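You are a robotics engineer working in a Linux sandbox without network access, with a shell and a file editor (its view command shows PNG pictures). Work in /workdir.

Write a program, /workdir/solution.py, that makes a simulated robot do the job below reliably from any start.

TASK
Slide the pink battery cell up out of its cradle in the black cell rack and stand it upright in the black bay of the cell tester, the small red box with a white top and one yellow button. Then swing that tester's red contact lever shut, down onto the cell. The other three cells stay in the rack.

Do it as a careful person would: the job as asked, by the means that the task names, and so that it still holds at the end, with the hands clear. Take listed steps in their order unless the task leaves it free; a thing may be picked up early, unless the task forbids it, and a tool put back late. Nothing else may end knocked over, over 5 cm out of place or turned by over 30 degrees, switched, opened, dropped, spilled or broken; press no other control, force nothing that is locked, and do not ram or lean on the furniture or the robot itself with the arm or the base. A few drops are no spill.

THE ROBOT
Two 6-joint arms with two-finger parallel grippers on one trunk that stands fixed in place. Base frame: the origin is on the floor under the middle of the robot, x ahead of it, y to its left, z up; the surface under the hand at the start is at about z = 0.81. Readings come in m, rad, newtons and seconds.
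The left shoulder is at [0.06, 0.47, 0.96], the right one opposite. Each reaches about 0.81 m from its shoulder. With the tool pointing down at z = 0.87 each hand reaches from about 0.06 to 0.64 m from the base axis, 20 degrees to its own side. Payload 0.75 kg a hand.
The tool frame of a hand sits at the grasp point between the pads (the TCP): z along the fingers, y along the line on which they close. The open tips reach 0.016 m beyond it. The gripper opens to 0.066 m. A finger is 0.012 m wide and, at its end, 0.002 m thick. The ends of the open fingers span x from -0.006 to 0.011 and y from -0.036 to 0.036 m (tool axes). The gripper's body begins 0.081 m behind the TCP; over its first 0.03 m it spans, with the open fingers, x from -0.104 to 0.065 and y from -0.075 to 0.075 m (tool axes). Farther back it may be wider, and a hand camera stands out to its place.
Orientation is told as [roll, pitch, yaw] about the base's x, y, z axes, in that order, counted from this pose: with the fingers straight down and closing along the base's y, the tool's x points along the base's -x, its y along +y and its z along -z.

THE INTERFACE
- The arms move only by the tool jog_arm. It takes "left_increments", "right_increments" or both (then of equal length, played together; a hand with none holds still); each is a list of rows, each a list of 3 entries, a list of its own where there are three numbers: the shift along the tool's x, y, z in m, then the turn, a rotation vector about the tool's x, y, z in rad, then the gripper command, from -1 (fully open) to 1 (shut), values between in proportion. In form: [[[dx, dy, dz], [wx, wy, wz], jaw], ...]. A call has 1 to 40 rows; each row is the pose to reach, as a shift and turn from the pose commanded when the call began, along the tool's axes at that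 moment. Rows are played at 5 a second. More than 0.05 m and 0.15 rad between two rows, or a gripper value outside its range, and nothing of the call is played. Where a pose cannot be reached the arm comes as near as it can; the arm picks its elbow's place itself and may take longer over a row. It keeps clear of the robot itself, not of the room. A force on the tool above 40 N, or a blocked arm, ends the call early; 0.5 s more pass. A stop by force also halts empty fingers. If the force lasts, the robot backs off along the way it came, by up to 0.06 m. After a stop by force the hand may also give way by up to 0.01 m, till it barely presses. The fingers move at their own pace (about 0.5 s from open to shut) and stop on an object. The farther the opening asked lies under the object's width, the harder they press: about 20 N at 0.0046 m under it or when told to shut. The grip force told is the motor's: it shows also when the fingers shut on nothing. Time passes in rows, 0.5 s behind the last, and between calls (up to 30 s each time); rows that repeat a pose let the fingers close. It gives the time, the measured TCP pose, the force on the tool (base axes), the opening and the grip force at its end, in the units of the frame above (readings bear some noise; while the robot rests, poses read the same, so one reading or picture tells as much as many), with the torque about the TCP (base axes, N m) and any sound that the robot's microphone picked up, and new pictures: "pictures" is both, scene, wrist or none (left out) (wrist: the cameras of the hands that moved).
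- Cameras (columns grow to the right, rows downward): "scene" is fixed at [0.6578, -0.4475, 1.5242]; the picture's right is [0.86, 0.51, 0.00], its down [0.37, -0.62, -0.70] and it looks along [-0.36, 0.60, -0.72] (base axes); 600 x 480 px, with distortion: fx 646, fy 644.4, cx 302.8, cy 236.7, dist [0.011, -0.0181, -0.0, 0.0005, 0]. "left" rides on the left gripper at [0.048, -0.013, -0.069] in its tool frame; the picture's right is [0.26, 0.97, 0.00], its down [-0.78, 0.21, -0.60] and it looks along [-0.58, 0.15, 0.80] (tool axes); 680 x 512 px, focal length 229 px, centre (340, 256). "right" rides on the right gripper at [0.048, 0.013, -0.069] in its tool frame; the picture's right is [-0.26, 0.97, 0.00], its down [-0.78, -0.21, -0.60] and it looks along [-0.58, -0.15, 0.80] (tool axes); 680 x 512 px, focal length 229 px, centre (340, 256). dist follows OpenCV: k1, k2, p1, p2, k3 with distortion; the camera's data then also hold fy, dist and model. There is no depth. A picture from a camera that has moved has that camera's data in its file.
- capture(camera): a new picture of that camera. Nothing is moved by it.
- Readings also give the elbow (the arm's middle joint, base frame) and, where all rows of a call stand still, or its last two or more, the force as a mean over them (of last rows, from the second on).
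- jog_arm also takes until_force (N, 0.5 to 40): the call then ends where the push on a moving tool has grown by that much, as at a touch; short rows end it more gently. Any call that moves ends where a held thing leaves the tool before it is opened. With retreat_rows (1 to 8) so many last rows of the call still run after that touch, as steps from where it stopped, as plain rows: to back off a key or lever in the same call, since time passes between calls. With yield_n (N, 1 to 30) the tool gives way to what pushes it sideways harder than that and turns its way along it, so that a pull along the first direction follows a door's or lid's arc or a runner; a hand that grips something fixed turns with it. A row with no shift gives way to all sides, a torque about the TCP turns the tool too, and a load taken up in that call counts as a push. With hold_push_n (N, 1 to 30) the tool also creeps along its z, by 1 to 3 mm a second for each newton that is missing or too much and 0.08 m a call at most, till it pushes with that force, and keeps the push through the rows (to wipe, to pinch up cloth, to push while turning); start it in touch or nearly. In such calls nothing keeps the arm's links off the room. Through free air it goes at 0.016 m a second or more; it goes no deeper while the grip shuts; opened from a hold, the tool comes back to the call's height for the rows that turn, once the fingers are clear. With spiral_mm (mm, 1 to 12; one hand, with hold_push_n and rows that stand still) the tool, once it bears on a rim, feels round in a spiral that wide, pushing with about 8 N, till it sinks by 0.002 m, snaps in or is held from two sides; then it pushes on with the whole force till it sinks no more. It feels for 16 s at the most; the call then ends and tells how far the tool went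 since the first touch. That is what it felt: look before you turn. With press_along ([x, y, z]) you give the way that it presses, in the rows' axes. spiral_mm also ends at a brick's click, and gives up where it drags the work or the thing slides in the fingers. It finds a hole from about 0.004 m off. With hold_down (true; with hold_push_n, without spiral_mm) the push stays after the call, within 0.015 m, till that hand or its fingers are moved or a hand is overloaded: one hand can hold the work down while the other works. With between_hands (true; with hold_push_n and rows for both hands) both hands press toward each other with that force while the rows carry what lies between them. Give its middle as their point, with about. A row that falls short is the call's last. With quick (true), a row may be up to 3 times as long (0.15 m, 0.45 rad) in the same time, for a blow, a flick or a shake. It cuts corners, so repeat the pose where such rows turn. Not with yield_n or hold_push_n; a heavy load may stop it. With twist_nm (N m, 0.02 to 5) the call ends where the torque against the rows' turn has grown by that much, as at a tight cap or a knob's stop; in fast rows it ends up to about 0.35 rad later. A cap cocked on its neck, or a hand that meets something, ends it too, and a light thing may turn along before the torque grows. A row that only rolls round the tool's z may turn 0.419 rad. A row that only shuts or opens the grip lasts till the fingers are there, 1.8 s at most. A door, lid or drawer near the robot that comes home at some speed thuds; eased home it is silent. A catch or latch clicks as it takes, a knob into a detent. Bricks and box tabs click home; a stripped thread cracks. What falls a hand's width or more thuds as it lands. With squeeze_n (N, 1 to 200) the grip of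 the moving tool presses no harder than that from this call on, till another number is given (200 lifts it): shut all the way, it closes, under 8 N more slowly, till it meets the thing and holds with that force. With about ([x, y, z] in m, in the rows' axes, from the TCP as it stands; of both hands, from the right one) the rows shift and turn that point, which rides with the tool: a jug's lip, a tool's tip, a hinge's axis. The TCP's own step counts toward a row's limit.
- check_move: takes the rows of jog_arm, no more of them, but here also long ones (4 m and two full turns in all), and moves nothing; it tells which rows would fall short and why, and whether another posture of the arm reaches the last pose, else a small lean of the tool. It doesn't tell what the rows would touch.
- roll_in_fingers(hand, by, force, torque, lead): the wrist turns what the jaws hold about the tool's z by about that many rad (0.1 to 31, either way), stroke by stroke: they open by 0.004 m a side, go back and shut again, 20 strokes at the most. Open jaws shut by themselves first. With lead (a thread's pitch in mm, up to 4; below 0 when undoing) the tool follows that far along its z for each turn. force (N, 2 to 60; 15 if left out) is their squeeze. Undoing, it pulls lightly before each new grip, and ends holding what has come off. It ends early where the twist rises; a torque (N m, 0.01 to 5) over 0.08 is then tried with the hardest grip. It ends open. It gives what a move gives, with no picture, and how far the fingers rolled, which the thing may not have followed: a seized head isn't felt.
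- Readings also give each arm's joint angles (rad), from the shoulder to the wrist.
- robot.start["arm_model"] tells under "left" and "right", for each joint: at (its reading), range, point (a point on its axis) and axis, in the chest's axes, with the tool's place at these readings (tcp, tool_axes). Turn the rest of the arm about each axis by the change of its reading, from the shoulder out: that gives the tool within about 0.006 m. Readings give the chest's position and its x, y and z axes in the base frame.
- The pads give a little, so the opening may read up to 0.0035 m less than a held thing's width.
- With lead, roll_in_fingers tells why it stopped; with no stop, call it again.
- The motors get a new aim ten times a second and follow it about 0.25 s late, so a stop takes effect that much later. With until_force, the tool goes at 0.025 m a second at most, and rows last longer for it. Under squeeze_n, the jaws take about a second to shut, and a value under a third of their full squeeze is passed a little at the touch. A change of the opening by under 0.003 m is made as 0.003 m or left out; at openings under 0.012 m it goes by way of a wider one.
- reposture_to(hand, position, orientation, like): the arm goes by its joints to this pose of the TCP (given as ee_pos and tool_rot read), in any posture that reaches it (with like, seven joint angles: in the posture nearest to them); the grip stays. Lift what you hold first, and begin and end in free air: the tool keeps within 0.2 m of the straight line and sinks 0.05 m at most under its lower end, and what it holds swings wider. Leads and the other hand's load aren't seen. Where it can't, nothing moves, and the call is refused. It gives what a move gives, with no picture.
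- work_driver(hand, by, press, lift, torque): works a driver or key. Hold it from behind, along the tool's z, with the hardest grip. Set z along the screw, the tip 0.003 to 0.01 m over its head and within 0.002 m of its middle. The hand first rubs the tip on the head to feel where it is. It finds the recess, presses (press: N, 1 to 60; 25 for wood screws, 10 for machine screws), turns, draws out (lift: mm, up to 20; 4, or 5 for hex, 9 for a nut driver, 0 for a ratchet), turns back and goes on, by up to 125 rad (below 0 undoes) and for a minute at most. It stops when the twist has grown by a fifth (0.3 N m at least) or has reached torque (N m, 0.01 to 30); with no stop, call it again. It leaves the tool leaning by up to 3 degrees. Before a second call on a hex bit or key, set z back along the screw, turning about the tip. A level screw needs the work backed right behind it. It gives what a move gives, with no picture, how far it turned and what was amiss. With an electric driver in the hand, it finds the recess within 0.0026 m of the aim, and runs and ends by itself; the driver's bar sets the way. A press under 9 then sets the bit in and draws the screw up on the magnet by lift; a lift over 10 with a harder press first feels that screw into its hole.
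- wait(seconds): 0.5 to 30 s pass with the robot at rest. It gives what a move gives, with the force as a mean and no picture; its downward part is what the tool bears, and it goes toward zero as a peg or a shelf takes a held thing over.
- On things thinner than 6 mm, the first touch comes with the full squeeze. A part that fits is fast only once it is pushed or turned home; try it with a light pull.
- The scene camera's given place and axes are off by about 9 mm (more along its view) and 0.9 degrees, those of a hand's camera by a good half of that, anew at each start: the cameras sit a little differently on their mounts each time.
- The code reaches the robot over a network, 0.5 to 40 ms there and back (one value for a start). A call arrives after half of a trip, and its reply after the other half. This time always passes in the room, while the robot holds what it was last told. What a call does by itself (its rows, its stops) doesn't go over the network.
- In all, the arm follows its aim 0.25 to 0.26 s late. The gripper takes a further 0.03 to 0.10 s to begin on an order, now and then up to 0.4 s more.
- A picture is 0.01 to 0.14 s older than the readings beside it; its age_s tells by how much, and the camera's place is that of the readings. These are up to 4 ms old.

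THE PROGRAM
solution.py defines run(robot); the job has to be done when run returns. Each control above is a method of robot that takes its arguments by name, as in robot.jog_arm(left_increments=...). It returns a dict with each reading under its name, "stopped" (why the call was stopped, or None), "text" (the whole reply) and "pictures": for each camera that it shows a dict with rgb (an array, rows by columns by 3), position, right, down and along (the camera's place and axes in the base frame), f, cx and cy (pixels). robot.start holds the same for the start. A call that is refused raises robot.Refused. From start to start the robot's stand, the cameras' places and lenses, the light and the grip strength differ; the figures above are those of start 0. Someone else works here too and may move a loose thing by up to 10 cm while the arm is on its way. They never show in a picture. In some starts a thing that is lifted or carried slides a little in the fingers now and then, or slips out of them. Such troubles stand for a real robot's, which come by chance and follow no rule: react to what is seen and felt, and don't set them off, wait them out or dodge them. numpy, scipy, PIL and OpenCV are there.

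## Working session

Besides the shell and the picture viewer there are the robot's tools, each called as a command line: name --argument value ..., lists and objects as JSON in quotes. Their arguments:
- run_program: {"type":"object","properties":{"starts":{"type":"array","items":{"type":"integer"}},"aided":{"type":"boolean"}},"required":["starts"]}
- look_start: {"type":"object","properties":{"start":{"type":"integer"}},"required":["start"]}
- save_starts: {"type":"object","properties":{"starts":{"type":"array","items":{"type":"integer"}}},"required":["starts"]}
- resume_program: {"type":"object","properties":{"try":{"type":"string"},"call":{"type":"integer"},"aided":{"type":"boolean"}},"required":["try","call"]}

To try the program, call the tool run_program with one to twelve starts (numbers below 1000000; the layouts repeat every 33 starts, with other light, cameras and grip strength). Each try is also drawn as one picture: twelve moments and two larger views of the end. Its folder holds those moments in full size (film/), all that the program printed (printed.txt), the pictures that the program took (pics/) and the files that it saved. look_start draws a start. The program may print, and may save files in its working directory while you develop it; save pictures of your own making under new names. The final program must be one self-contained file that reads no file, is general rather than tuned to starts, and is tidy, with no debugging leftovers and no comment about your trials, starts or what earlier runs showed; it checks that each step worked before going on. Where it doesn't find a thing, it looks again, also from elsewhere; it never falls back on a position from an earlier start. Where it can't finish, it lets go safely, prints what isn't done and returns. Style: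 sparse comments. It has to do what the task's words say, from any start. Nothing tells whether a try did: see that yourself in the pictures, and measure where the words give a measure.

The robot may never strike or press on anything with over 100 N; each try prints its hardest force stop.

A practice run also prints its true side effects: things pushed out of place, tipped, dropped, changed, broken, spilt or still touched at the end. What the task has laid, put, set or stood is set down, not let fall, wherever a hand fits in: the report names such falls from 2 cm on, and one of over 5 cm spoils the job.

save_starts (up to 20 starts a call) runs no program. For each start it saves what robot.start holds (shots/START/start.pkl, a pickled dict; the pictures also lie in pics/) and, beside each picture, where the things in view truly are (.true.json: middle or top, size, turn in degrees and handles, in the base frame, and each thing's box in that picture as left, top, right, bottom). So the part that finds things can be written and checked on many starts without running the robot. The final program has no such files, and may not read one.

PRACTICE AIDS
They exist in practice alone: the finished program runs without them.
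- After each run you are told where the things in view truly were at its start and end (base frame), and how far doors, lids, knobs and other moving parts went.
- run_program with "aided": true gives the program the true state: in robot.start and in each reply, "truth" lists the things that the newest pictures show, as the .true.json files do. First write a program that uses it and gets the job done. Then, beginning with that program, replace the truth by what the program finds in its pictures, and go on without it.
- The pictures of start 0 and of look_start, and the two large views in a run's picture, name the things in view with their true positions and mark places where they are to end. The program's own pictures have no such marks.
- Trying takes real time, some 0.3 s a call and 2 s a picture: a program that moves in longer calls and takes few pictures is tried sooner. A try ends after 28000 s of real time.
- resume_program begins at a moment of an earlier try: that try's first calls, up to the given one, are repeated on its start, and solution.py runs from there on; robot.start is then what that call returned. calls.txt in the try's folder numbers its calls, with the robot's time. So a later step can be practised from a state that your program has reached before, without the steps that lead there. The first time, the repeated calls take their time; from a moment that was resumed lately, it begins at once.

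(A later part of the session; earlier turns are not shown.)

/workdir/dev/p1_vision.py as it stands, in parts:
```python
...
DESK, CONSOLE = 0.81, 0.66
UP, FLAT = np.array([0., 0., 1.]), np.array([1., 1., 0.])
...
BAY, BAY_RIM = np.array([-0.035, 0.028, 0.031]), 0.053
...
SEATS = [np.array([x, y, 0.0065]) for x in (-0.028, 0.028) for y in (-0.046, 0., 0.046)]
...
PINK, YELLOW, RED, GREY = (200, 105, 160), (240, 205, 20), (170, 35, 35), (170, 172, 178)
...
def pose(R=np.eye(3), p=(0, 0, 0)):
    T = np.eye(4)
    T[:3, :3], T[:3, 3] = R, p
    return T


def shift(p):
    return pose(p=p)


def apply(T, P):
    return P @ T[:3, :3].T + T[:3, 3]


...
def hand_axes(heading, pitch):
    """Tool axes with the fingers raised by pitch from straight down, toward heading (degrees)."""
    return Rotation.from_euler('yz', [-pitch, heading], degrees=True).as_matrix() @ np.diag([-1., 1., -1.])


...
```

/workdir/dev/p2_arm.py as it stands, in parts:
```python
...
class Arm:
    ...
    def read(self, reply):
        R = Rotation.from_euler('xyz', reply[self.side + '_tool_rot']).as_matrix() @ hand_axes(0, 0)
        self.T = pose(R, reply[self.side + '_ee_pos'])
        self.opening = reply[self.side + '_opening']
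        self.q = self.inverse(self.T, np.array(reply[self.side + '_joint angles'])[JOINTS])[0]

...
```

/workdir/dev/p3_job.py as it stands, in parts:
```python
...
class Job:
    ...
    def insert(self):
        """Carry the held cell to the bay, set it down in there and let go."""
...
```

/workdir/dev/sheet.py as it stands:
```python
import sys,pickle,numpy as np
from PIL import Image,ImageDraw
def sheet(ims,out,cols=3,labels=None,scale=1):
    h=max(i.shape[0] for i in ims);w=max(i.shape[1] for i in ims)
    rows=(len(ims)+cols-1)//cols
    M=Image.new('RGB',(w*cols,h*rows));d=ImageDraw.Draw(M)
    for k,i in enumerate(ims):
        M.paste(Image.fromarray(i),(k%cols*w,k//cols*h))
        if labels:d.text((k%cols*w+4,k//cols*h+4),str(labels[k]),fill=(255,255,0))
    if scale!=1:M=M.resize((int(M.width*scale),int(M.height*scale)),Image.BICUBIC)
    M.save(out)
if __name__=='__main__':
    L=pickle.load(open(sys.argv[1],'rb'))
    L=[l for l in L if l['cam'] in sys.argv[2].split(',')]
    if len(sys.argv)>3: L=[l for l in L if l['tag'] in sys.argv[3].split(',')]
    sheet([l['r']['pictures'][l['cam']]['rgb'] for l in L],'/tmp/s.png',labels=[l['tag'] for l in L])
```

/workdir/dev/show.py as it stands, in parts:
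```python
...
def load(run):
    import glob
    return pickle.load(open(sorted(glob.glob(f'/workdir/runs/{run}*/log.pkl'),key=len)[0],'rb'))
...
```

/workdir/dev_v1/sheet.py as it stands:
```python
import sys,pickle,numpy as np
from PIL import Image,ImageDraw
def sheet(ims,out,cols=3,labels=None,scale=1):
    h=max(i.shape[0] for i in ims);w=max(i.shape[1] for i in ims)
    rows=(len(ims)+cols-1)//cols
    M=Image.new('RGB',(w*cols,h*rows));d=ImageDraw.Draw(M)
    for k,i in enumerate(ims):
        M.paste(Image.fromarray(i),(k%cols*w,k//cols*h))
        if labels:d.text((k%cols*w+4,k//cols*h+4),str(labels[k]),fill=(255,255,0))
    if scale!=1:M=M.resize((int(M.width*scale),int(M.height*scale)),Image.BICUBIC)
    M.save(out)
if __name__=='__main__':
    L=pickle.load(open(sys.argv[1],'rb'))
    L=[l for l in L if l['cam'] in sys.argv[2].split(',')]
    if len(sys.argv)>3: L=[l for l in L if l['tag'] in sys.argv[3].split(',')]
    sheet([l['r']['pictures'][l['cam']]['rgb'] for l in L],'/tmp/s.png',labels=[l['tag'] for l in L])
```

View /tmp/s.png

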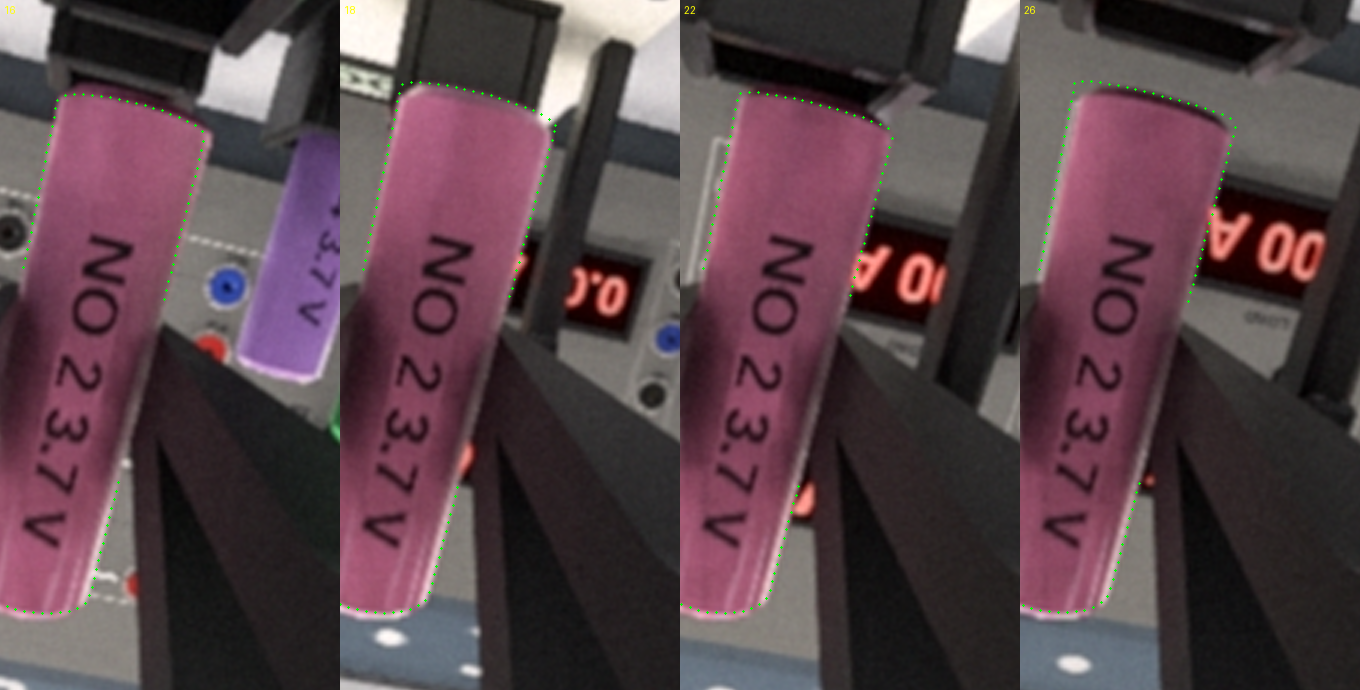

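```bash
cd /workdir && cat > dev/h3.py <<'EOF'
import sys,glob;sys.path.insert(0,'/workdir/dev')
from show import *
np.set_printoptions(precision=1,suppress=True,linewidth=200,sign=' ')
def armT(L,n,side):
    while side+'_ee_pos' not in L['calls'][n][2]: n-=1
    r=L['calls'][n][2]
    return pose(Rotation.from_euler('xyz',r[side+'_tool_rot']).as_matrix()@hand_axes(0,0),r[side+'_ee_pos'])
def istester(nt): return len(nt['solids'])==13 and tuple(nt['solids'][0][1])==RED
E=[];F=[]
for d in sorted(glob.glob('/workdir/runs/01[248]_*')):
    L=load(d.split('/')[-1]);txt=open(d+'/dev.txt').read()
    if 'slide' in txt.split('inside')[0] : continue
    g=[i for i,(n,k,r) in enumerate(L['calls']) if n=='jog_arm' and list(k.values())[0][-1][2]==1][0]
    side=list(L['calls'][g][1])[0].split('_')[0]
    rk=[nt for nt in L['notes'] if nt['view']['n']<g and not istester(nt) and len(nt['solids'])>6][-1]
    C=rk['T']@shift(SEATS[1])
    held=inv(armT(L,g,side))@C
    z=held[:3,2]*[1,0,1];z/=norm(z);y=np.array([0,1.,0]);h2=pose(np.c_[np.cross(y,z),y,z],held[:3,3]*[1,0,1])
    lat=apply(held,np.array([0,0,.034]))[1]*1e3;roll=np.degrees(held[1,2])
    for nt in L['notes']:
        n=nt['view']['n']
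        if n>g and istester(nt):
            B=nt['T']@shift(BAY);D=inv(B)@armT(L,n,side)@h2
            cf=[c for c in L['notes'] if c['view']['n']==n and len(c['solids'])==1]
            if abs(D[0,3])<.008 and D[2,3]>.024 and cf:
                t=L['calls'][n][2]['truth'];c=[x for x in t if x['name']=='battery cell' and x['centre'][2]>.88][0]
                b=[x for x in t if x['name']=='cell tester'][0]
                tr=(np.array(c['centre'])-np.array(b['centre'])*FLAT-DESK*UP-BAY)*1e3
                Df=inv(B)@cf[0]['T'];m=np.array([0,0,.03225])
                ea,ef=apply(D,m)*1e3-tr,apply(Df,m)*1e3-tr;E.append(ea);F.append(ef)
                print(d[-11:].ljust(11),side[0],n,'lat %.1f roll %.1f'%(lat,roll),'anchor',ea,np.degrees(D[:2,2]),'fit',ef,np.degrees(Df[:2,2]),'tilt',c['tilt'])
                break
print(np.mean(E,0),np.std(E,0),np.mean(F,0),np.std(F,0))
EOF
python dev/h3.py
```

```text
012_start10 l 27 lat -1.8 roll -0.1 anchor [-1.2  0.4  3.7] [ 1.2  0.5] fit [ 0.3  0.6  0.1] [ 2.5  0.6] tilt 1
012_start11 l 31 lat 0.8 roll -0.3 anchor [ 1.3  0.3 -1.4] [ 3.1  0.3] fit [ 0.9  0.5  0.1] [ 4.   0.8] tilt 3
/012_start3 r 25 lat 0.6 roll 0.1 anchor [ 0.4  0.  -0. ] [-0.  -0.4] fit [-0.1  0.1 -0.3] [-0.6 -0.3] tilt 0
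/012_start5 l 27 lat 0.6 roll -0.1 anchor [-0.3  0.2 -0.3] [ 0.1  0.7] fit [ 0.5  0.1  0.6] [ 2.   0.5] tilt 1Traceback (most recent call last):
  File "/workdir/dev/h3.py", line 13, in <module>
    g=[i for i,(n,k,r) in enumerate(L['calls']) if n=='jog_arm' and list(k.values())[0][-1][2]==1][0]
      ~~~~~~~~~~~~~~~~~~~~~~~~~~~~~~~~~~~~~~~~~~~~~~~~~~~~~~~~~~~~~~~~~~~~~~~~~~~~~~~~~~~~~~~~~~~~^^^
IndexError: list index out of range
```

```bash
cd /workdir && sed -i "s/    if 'slide' in txt.split('inside')\[0\] : continue/    if 'slide' in txt.split('inside')[0] or 'inside' not in txt: continue/; s/list(k.values())\[0\]\[-1\]\[2\]==1\]\[0\]/list(k.values())[0][-1][2]>.99][0]/" dev/h3.py && python dev/h3.py | tail -n +5
```

```text
018_start12 r 24 lat 0.6 roll -0.1 anchor [ 0.3  0.4 -0.3] [ 0.5 -0. ] fit [ 0.5  0.1 -0.7] [-1. -0.] tilt 0
018_start13 l 23 lat 1.3 roll 0.1 anchor [ 1.  -0.1 -1.4] [-1.  -0.4] fit [ 0.3 -0.2 -0.8] [-0.5 -0.1] tilt 1
018_start14 l 27 lat -1.2 roll -0.0 anchor [ 0.7  0.5  0.5] [-0.3 -0.6] fit [ 0.9  0.6  0.8] [ 1.7  0.2] tilt 0
018_start16 l 25 lat 0.3 roll 0.2 anchor [ 0.6 -0.2 -0.1] [ 2.2  0.2] fit [ 0.  -0.4 -0.6] [ 1.2 -0. ] tilt 3
018_start17 l 26 lat -0.3 roll -0.1 anchor [ 0.4  0.5 -0.7] [-3.  -0.7] fit [-1.8  0.2 -0.9] [ 2.1  0.2] tilt 3
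018_start18 l 20 lat -0.6 roll 0.4 anchor [-0.5  0.5 -0.2] [ 0.2 -0.1] fit [ 0.1  0.4 -0.2] [-0.9 -0.1] tilt 0
018_start21 l 25 lat -0.3 roll 0.1 anchor [ 0.2 -0.2 -1.1] [ 1.1  0.1] fit [ 0.2 -0.2  0.3] [ 0.6  0.1] tilt 1
[ 0.1  0.2 -0. ] [ 0.6  0.3  1.2] [-0.1  0.1 -0.3] [ 0.7  0.4  0.5]
```

```bash
cd /workdir && ls && ls dev && cat build.sh && cat dev/p3_job.py
```

```text
build.sh
dev
dev_v1
mont.py
pics
runs
shots
solution.py
start0
summ.py
ba.py
dims.pkl
dims2.pkl
e1.py
e2.py
e3.py
e4.py
ends.py
h1.py
h2.py
h3.py
handfits.pkl
ik.py
j1.py
j2.py
j3.py
j4.py
j5.py
lib0.py
log.py
model.py
p1_vision.py
p2_arm.py
p3_job.py
plan1.py
res.py
scenefits.pkl
scenefits2.pkl
sheet.py
show.py
t1.py
t10.py
t11.py
t2.py
t3.py
t4.py
t5.py
t6.py
t7.py
t8.py
t9.py
testbed.py
tr.py
v1.py
vis.py
x1.py
x2.py
cd /workdir && cat dev/p1_vision.py dev/p2_arm.py dev/p3_job.py $( [ "$1" = final ] || echo dev/log.py ) $( [ "$1" = test ] && echo dev/testbed.py ) > solution.py && python3 -c "import ast;ast.parse(open('solution.py').read())"


# ---------------------------------------------------------------- stances

PINCH, FINGERTIP = np.array([.003, 0, .008]), np.array([.004, 0, .011])
GRIP_HEIGHT, BAY_DEPTH, CLEAR = .034, BAY_RIM - BAY[2], .15
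APPROACH_OPENING, GRASP_OPENING, RELEASE_OPENING = .04, .031, .025
HEADINGS, ROLLS = np.arange(-40, 41, 4), np.arange(-15, 16, 5)
PITCHES, ODD_PITCHES = (54, 58, 62, 66, 70), (30, 42, 80, 90, 100, 110, 120)
# A grip that costs more than this at the bay is changed first: the cell is laid down and taken anew.
REGRIP = 4


def upright(cell):
    return abs(cell[2, 2]) > .7


def facing(frame, heading, back=0., up=0.):
    """The frame turned about its z so that x is the way the hand comes, then moved back and up.

    The hand comes level to an upright frame and from above to one that lies.
    """
    z = frame[:3, 2]
    y = np.cross(z, [1, 0, 0] if upright(frame) else -UP)
    R = np.c_[np.cross(y, z) / norm(y), y / norm(y), z] @ turn(np.radians(heading) * UP)
    return pose(R, frame[:3, 3]) @ shift([-back, 0, up])


def hand_on(pitch, point=PINCH, height=GRIP_HEIGHT):
    """The tool's pose in an upright frame, with that point of the tool at that height."""
    R = hand_axes(0, pitch)
    return pose(R, height * UP - R @ point)


def lever_push(angle, gap=0.):
    """Where the fingertip lies on the lever's back, in the tester's frame."""
    return shift(apply(lever_frame(angle), np.array([0, -.035, LEVER_BACK + .0065 + gap])))


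@functools.lru_cache
def hand_planes(opening):
    parts = [s.points for s in finger_model(opening)] + [box(-.104, .065, -.075, .075, -.14, -.081)]
    return [ConvexHull(points).equations for points in parts]


def crowding(T, opening, obstacles):
    """0 where the hand has room, 1 where it all but touches something."""
    local = apply(inv(T), obstacles)
    gap = min((local @ E[:, :3].T + E[:, 3]).max(1).min() for E in hand_planes(opening))
    return max(.006 - gap, 0) / .005


def best_heading(arm, frames, hand, opening, obstacles):
    """Cost and heading of the easiest stance that puts the hand so on each of the frames."""
    headings = HEADINGS if upright(frames[0]) else ROLLS

    def cost(heading):
        poses = [facing(frame, heading) @ hand for frame in frames]
        strain = max(map(arm.strain, poses))
        room = max(crowding(T, opening, obstacles) for T in poses) if strain < np.inf else 0
        return strain ** 2 + room ** 2 + .25 * (heading / headings[-1]) ** 2
    return min((cost(heading), heading) for heading in headings)


# ---------------------------------------------------------------- the job

def persist(step, attempts):
    for attempt in range(attempts):
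        try:
            return step(attempt)
        except Failed as setback:
            print('!', setback)
            if isinstance(setback, Lost) or attempt == attempts - 1:
                raise


class Job:
    def __init__(self, robot):
        self.robot = robot
        self.arms = [Arm(robot, 'left'), Arm(robot, 'right')]
        self.tester, self.rack, self.loose = Tester(), Rack(), LooseCell()
        self.arm = None
        self.held = None
        self.low = False

    @property
    def cell(self):
        return self.arm.T @ self.held

    # ---- looking

    def scene(self):
        return View(self.robot.capture(camera='scene')['pictures']['scene'])

    def look(self):
        """A picture from the working hand. It also tells how the cell sits in the fingers."""
        view = self.arm.look()
        if self.held is not None:
            slide = slide_of(view, self.cell)
            if slide is None or self.arm.opening < CELL_RADIUS:
                self.held = None
                raise Failed('the cell left the fingers')
            self.held = self.held @ shift(slide * UP)
            if not any(norm(miss) < .012 and height < .002 for miss, height in map(self.foot_over, (self.tester, self.rack))):
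                T, share = fit(view, [cell_solid()], self.cell, [.004, .001, .002, .02, .08, .001])
                if share > FOUND:
                    self.held = inv(self.arm.T) @ T
            view.hide([cell_solid()], self.cell)
        return view

    def foot_over(self, holder):
        """The held cell's foot from the middle of the holder's mouth: sideways, and its height."""
        up, offset = holder.mouth[:3, 2], self.cell[:3, 3] - holder.mouth[:3, 3]
        return offset - (offset @ up) * up, offset @ up

    def overlook(self, arm, spot):
        self.use(arm)
        if self.held is None:
            arm.jaw = APPROACH_OPENING
        stances = [facing(shift(spot * FLAT + (DESK + .045) * UP), -heading * arm.outward, .1, .14) @ hand_on(pitch, height=0)
                   for pitch in (36, 44, 52) for heading in (8, 20, 32, 44)]
        arm.travel(min(stances, key=lambda T: max(arm.strain(T), .6)))
        return self.look()

    def views(self):
        """Pictures from ever more places."""
        yield self.scene()
        for y in (.1, -.1, .35, -.35):
            yield self.overlook(self.arms[y < 0], np.array([.5, y, 0]))
            self.park(self.arm)
            yield self.scene()

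    def survey(self):
        missing = [self.tester, self.rack]
        for arm in self.arms:
            arm.look()
        for view in self.views():
            missing = [thing for thing in missing if not thing.find(view)]
            if not missing:
                return
        raise Failed(f'the {missing[0].name} was not found')

    def find_cell(self):
        """What holds the pink cell now: the tester, the rack or nothing."""
        for view in self.views():
            if self.tester.find(view) and self.tester.holds_cell(view):
                view = self.overlook(self.arm, self.tester.mouth[:3, 3])
                if self.tester.find(view) and self.tester.holds_cell(view):
                    return self.tester
            for source in (self.rack, self.loose):
                if source.find(view):
                    return source
        raise Lost('the pink cell was not found')

    def find_top(self, view):
        """Look at an end of the loose cell to learn which way round it is."""
        arm, loose, obstacles = self.arm, self.loose, self.obstacles()
        if loose.orient(view):
            return
        stances = [facing(loose.T @ end, 0, .07, -.16) @ hand_on(pitch) for end in (np.eye(4), FLIP) for pitch in (60, 80, 100)]
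        stances.sort(key=lambda T: max(arm.strain(T), .5) + crowding(T, WIDE, obstacles))
        for stance in stances[:3 * (not upright(loose.T))]:
            arm.travel(arm.above(stance, CLEAR - .07))
            arm.move(stance)
            view = self.look()
            arm.move(arm.above(stance, CLEAR - .07))
            if loose.find(view) and loose.orient(view):
                return
        raise Failed('the top of the cell was not made out')

    # ---- planning

    def obstacles(self):
        console = [[CONSOLE, y, DESK + z] for y in np.arange(-.5, .5, .04) for z in np.arange(.01, .25, .04)]
        return np.vstack([self.tester.obstacles(), self.rack.obstacles(), console])

    def bay_stance(self, arm, hand):
        pitch = angle_between(hand[:3, 2], -UP)
        if not 40 < pitch < 79:
            return np.inf, 0
        frames = [self.tester.mouth, self.tester.T @ shift(BAY)]
        return best_heading(arm, frames, hand, 2 * CELL_RADIUS - .002, self.obstacles())

    def plan_pick(self, cell):
        """The arm, its pose on the cell and its heading that suit both the cell's place and the bay best."""
        plans, obstacles = [], self.obstacles()
        for arm in self.arms:
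            for pitch in PITCHES + ODD_PITCHES:
                hand = hand_on(pitch)
                if angle_between((facing(cell, 0) @ hand)[:3, 2], -UP) > 75:
                    continue
                cost, heading = best_heading(arm, [cell], hand, GRASP_OPENING, obstacles)
                cost += 1.5 * min(self.bay_stance(arm, hand)[0], REGRIP) + ((pitch - 60) / 60) ** 2 + .4 * (arm is not self.arm)
                plans.append((cost, arm, hand, heading))
        cost, *plan = min(plans, key=lambda p: p[0], default=[np.inf])
        if np.isinf(cost):
            raise Failed('the pink cell is out of reach')
        return plan

    def plan_rest(self):
        """A free place for the held cell to lie, from which an arm can take it well for the bay."""
        hand, obstacles = hand_on(66), self.obstacles()
        lying = pose(turn([0, np.pi / 2, 0])) @ shift(-CELL_LENGTH / 2 * UP)
        onward = [(arm, self.bay_stance(arm, hand)[0]) for arm in self.arms]

        def cost(cell):
            def stance(arm, hand):
                return arm.strain(cell @ hand) ** 2 + crowding(cell @ hand, .05, obstacles) ** 2
            return (stance(self.arm, inv(self.held)) + min(stance(arm, hand) + bay for arm, bay in onward)
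                    + norm(cell[:3, 3] - self.cell[:3, 3]))
        return min((facing(pose(turn(a * UP), [.42, y, DESK + CELL_RADIUS]) @ lying, 0)
                    for y in np.linspace(-.18, .18, 7) for a in np.radians(np.arange(0, 360, 30))), key=cost)

    # ---- moving

    def park(self, arm):
        if arm.T[1, 3] * arm.outward < .34 or arm.T[0, 3] > .38:
            if arm.T[2, 3] < .98:
                arm.move(arm.above(arm.T, .99 - arm.T[2, 3]))
            arm.travel(pose(hand_axes(0, 25), [.32, .38 * arm.outward, 1.07]))

    def use(self, arm):
        if arm is not self.arm:
            self.park(self.arms[arm is self.arms[0]])
            self.arm = arm

    def back_off(self):
        """Get clear of whatever the hand was at."""
        arm = self.arm
        if self.held is not None and arm.opening < CELL_RADIUS:
            self.held = None
        if self.low:
            rise = .03 * UP if self.held is not None else np.zeros(3)
            if self.held is None and arm.jaw < RELEASE_OPENING:
                arm.grip(RELEASE_OPENING)
            arm.move(shift(rise) @ arm.T, shift(rise - .06 * arm.T[:3, 2]) @ arm.T, pace=.01, free=False)
            self.low = False

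    def clear(self):
        if self.arm:
            self.back_off()
            if self.held is None:
                self.park(self.arm)

    def close_in(self, thing, stages):
        """Go to each stance in turn and place the thing anew from there. A stage is (stance, leeway)."""
        self.low = True
        for stance, leeway in stages:
            self.arm.go(*stance(), within=leeway / 3, pace=.006 + leeway / 3)
            if thing.follow(self.look()) > leeway:
                raise Failed(f'the {thing.name} is not where it was')

    def pick(self, source):
        arm = self.plan_pick(source.cell)[0] if source is self.rack else self.arms[int(source.cell[1, 3] < 0)]
        view = self.overlook(arm, apply(source.cell, GRIP_HEIGHT * UP))
        self.tester.follow(view)
        if not source.find(view):
            raise Failed(f'the {source.name} is not where it was')
        if source is self.loose:
            self.rack.follow(view)
            self.find_top(view)
        arm, hand, heading = self.plan_pick(source.cell)
        print(arm.side, heading, round(angle_between(hand[:3, 2], -UP)))
        if arm is not self.arm:
            source.follow(self.overlook(arm, apply(source.cell, GRIP_HEIGHT * UP)))

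        def at(back=0.):
            return facing(source.cell, heading, back) @ hand

        if not upright(source.cell):
            arm.travel(arm.above(at(), CLEAR))
        self.close_in(source, [(lambda: [shift(.05 * upright(source.cell) * UP) @ at(.065)], .04)])
        arm.jaw = GRASP_OPENING
        self.close_in(source, [(lambda: [at(.03)], .012), (lambda: [at(.002)], .007)])
        arm.go(at(), within=.0018, pace=.008)
        arm.grip(0)
        if not .013 < arm.opening < .021:
            raise Failed('the fingers missed the cell')
        self.held = inv(hand)
        self.rack.solids = rack_model(self.rack.others)
        if source is self.rack:
            self.draw_out()
        else:
            arm.move(shift(.04 * UP) @ arm.T, pace=.008, free=False)
            self.look()
            arm.move(arm.above(arm.T, .08))
            self.low = False

    def draw_out(self):
        """Slide the cell up till its foot is clear of the cradle."""
        arm, rack = self.arm, self.rack
        for _ in range(3):
            rise = .011 - self.foot_over(rack)[1]
            arm.move(arm.T @ self.held @ shift(rise * UP) @ inv(self.held), pace=.005, free=False)
            rack.follow(self.look())
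            height = self.foot_over(rack)[1]
            if height > .004:
                return
            if height < -.003:
                arm.move(shift(-(CRADLE_RIM - SEATS[0][2] + height) * UP) @ arm.T, pace=.005, free=False)
                self.held = None
                break
        raise Failed('the cell slid in the fingers')

    def lay_down(self):
        arm, rest = self.arm, self.plan_rest()
        self.back_off()
        arm.move(arm.above(arm.T, max(DESK + CLEAR - arm.T[2, 3], 0)))
        arm.travel(arm.above(rest @ inv(self.held), CLEAR))
        self.look()
        self.low = True
        arm.move(facing(rest, 0, .025) @ inv(self.held), pace=.015)
        if not arm.lower(.06):
            raise Failed('the desk was not felt under the cell')
        arm.nudge(.004 * UP)
        self.held = None
        arm.grip(GRASP_OPENING)
        self.back_off()

    def insert(self):
        """Carry the held cell to the bay, set it down in there and let go."""
        arm, tester = self.arm, self.tester
        cost, heading = self.bay_stance(arm, inv(self.held))
        print('bay heading', heading, round(cost, 1))
        if cost > REGRIP:
            self.lay_down()
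            raise Failed('no grip on the cell suits the bay')

        def at(back=0., up=0.):
            return facing(tester.mouth, heading, back, up) @ inv(self.held)

        if self.low:
            way = [self.cell @ shift([-.045, 0, .004]) @ inv(self.held)]
        else:
            way = []
            if np.isinf(tester.follow(self.overlook(arm, tester.mouth[:3, 3]))):
                tester.find(self.scene())
        self.close_in(tester, [(lambda: way + [at(.06, .012)], .035), (lambda: [at(.025, .012), at(0, .007)], .008)])
        self.enter(at)
        height = self.foot_over(tester)[1]
        arm.move(shift(-(BAY_DEPTH + height + .001) * tester.mouth[:3, 2]) @ arm.T, pace=.004, free=False)
        self.look()
        if self.foot_over(tester)[1] > .007 - BAY_DEPTH:
            raise Failed('the cell stuck in the bay')
        self.held = None
        arm.grip(RELEASE_OPENING)
        away = facing(tester.mouth, heading)[:3, 0]
        arm.move(shift(.006 * UP - .045 * away) @ arm.T, pace=.008, free=False)
        view = self.look()
        if np.isinf(tester.follow(view)) or not tester.holds_cell(view):
            raise Failed('the cell did not stay in the bay')

    def enter(self, at):
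        """Bring the cell's foot into the mouth of the bay: by sight, and by feel if it stays on the rim."""
        arm, tester = self.arm, self.tester
        up = tester.mouth[:3, 2]

        def inside():
            tester.follow(self.look())
            miss, height = self.foot_over(tester)
            print('   inside?', miss[:2] * 1e3, round(height * 1e3, 1))
            return norm(miss) < .006 and height < -.003

        for attempt in range(3):
            miss, height = self.foot_over(tester)
            if height < .003:
                arm.move(shift((.008 - height) * up) @ arm.T, pace=.004, free=False)
                arm.go(at(0, .007), within=.004, pace=.006)
                tester.follow(self.look())
            for _ in range(6):
                miss, height = self.foot_over(tester)
                print('   foot', miss[:2] * 1e3, round(height * 1e3, 1))
                if np.abs(miss).max() < .0005:
                    break
                arm.nudge(np.clip(.006 - height, -.002, .003) * up - .8 * miss)
            miss, height = self.foot_over(tester)
            arm.move(shift(-(height + .007) * up - miss) @ arm.T, pace=.0025, free=False)
            if inside():
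                return
            if attempt:
                arm.feel(-up)
                if inside():
                    return
        raise Failed('the cell did not enter the bay')

    def seat_cell(self, attempt):
        if attempt:
            self.clear()
        if self.held is None:
            source = self.find_cell() if attempt else self.rack
            if source is self.tester:
                return
            self.pick(source)
        self.insert()

    def shut_lever(self, attempt):
        if attempt:
            self.back_off()
        tester, plans = self.tester, []
        for arm in self.arms:
            for pitch in PITCHES:
                hand = hand_on(pitch, FINGERTIP, 0)
                cost, heading = best_heading(arm, [tester.T @ lever_push(a) for a in (90, 0)], hand, 0, self.rack.obstacles())
                plans.append((cost + ((pitch - 60) / 30) ** 2 + .8 * (arm is not self.arm), arm, hand, heading))
        cost, arm, hand, heading = min(plans, key=lambda p: p[0])
        print('lever', arm.side, heading, round(angle_between(hand[:3, 2], -UP)), round(cost, 1))
        if arm is not self.arm or not self.low:
            self.back_off()
            if np.isinf(tester.follow(self.overlook(arm, tester.mouth[:3, 3]))):
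                tester.find(self.scene())

        def at(angle, gap=0., back=0., up=0.):
            return facing(tester.T @ lever_push(angle, gap), heading, back, up) @ hand

        arm.jaw = 0
        self.close_in(tester, [(lambda: [at(95, .008, .05, -.02)], .03)])
        arm.go(at(95, .008, .02), at(95, .008), within=.003, pace=.01)
        arm.move(*map(at, np.linspace(95, 0, 11)), pace=.006, free=False)
        arm.nudge(-.007 * (attempt + 1) * UP)
        arm.move(at(0, .012), at(0, .012, .05), pace=.008, free=False)
        view = self.look()
        angle = tester.lever_angle(view) if tester.follow(view) < np.inf else None
        print('lever angle', angle)
        if angle is None or angle > 6:
            raise Failed('the lever is not seen shut')
        if not tester.holds_cell(view):
            raise Lost('the cell is no longer in the bay')

    def withdraw(self, _attempt):
        self.clear()
        if self.held is not None:
            self.lay_down()
            self.clear()


def run(robot):
    job = Job(robot)
    left_to_do = 'stand the pink cell in the bay and shut the lever'
    try:
        job.survey()
        persist(job.seat_cell, 14)
        left_to_do = 'shut the lever'
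        persist(job.shut_lever, 4)
        print('Done: the pink cell stands in the bay and the lever is shut.')
    except (Failed, robot.Refused) as problem:
        print(f'Not done: {left_to_do} ({problem}).')
    try:
        persist(job.withdraw, 3)
    except (Failed, robot.Refused) as problem:
        print(f'Not done: take the hand away ({problem}).')
```

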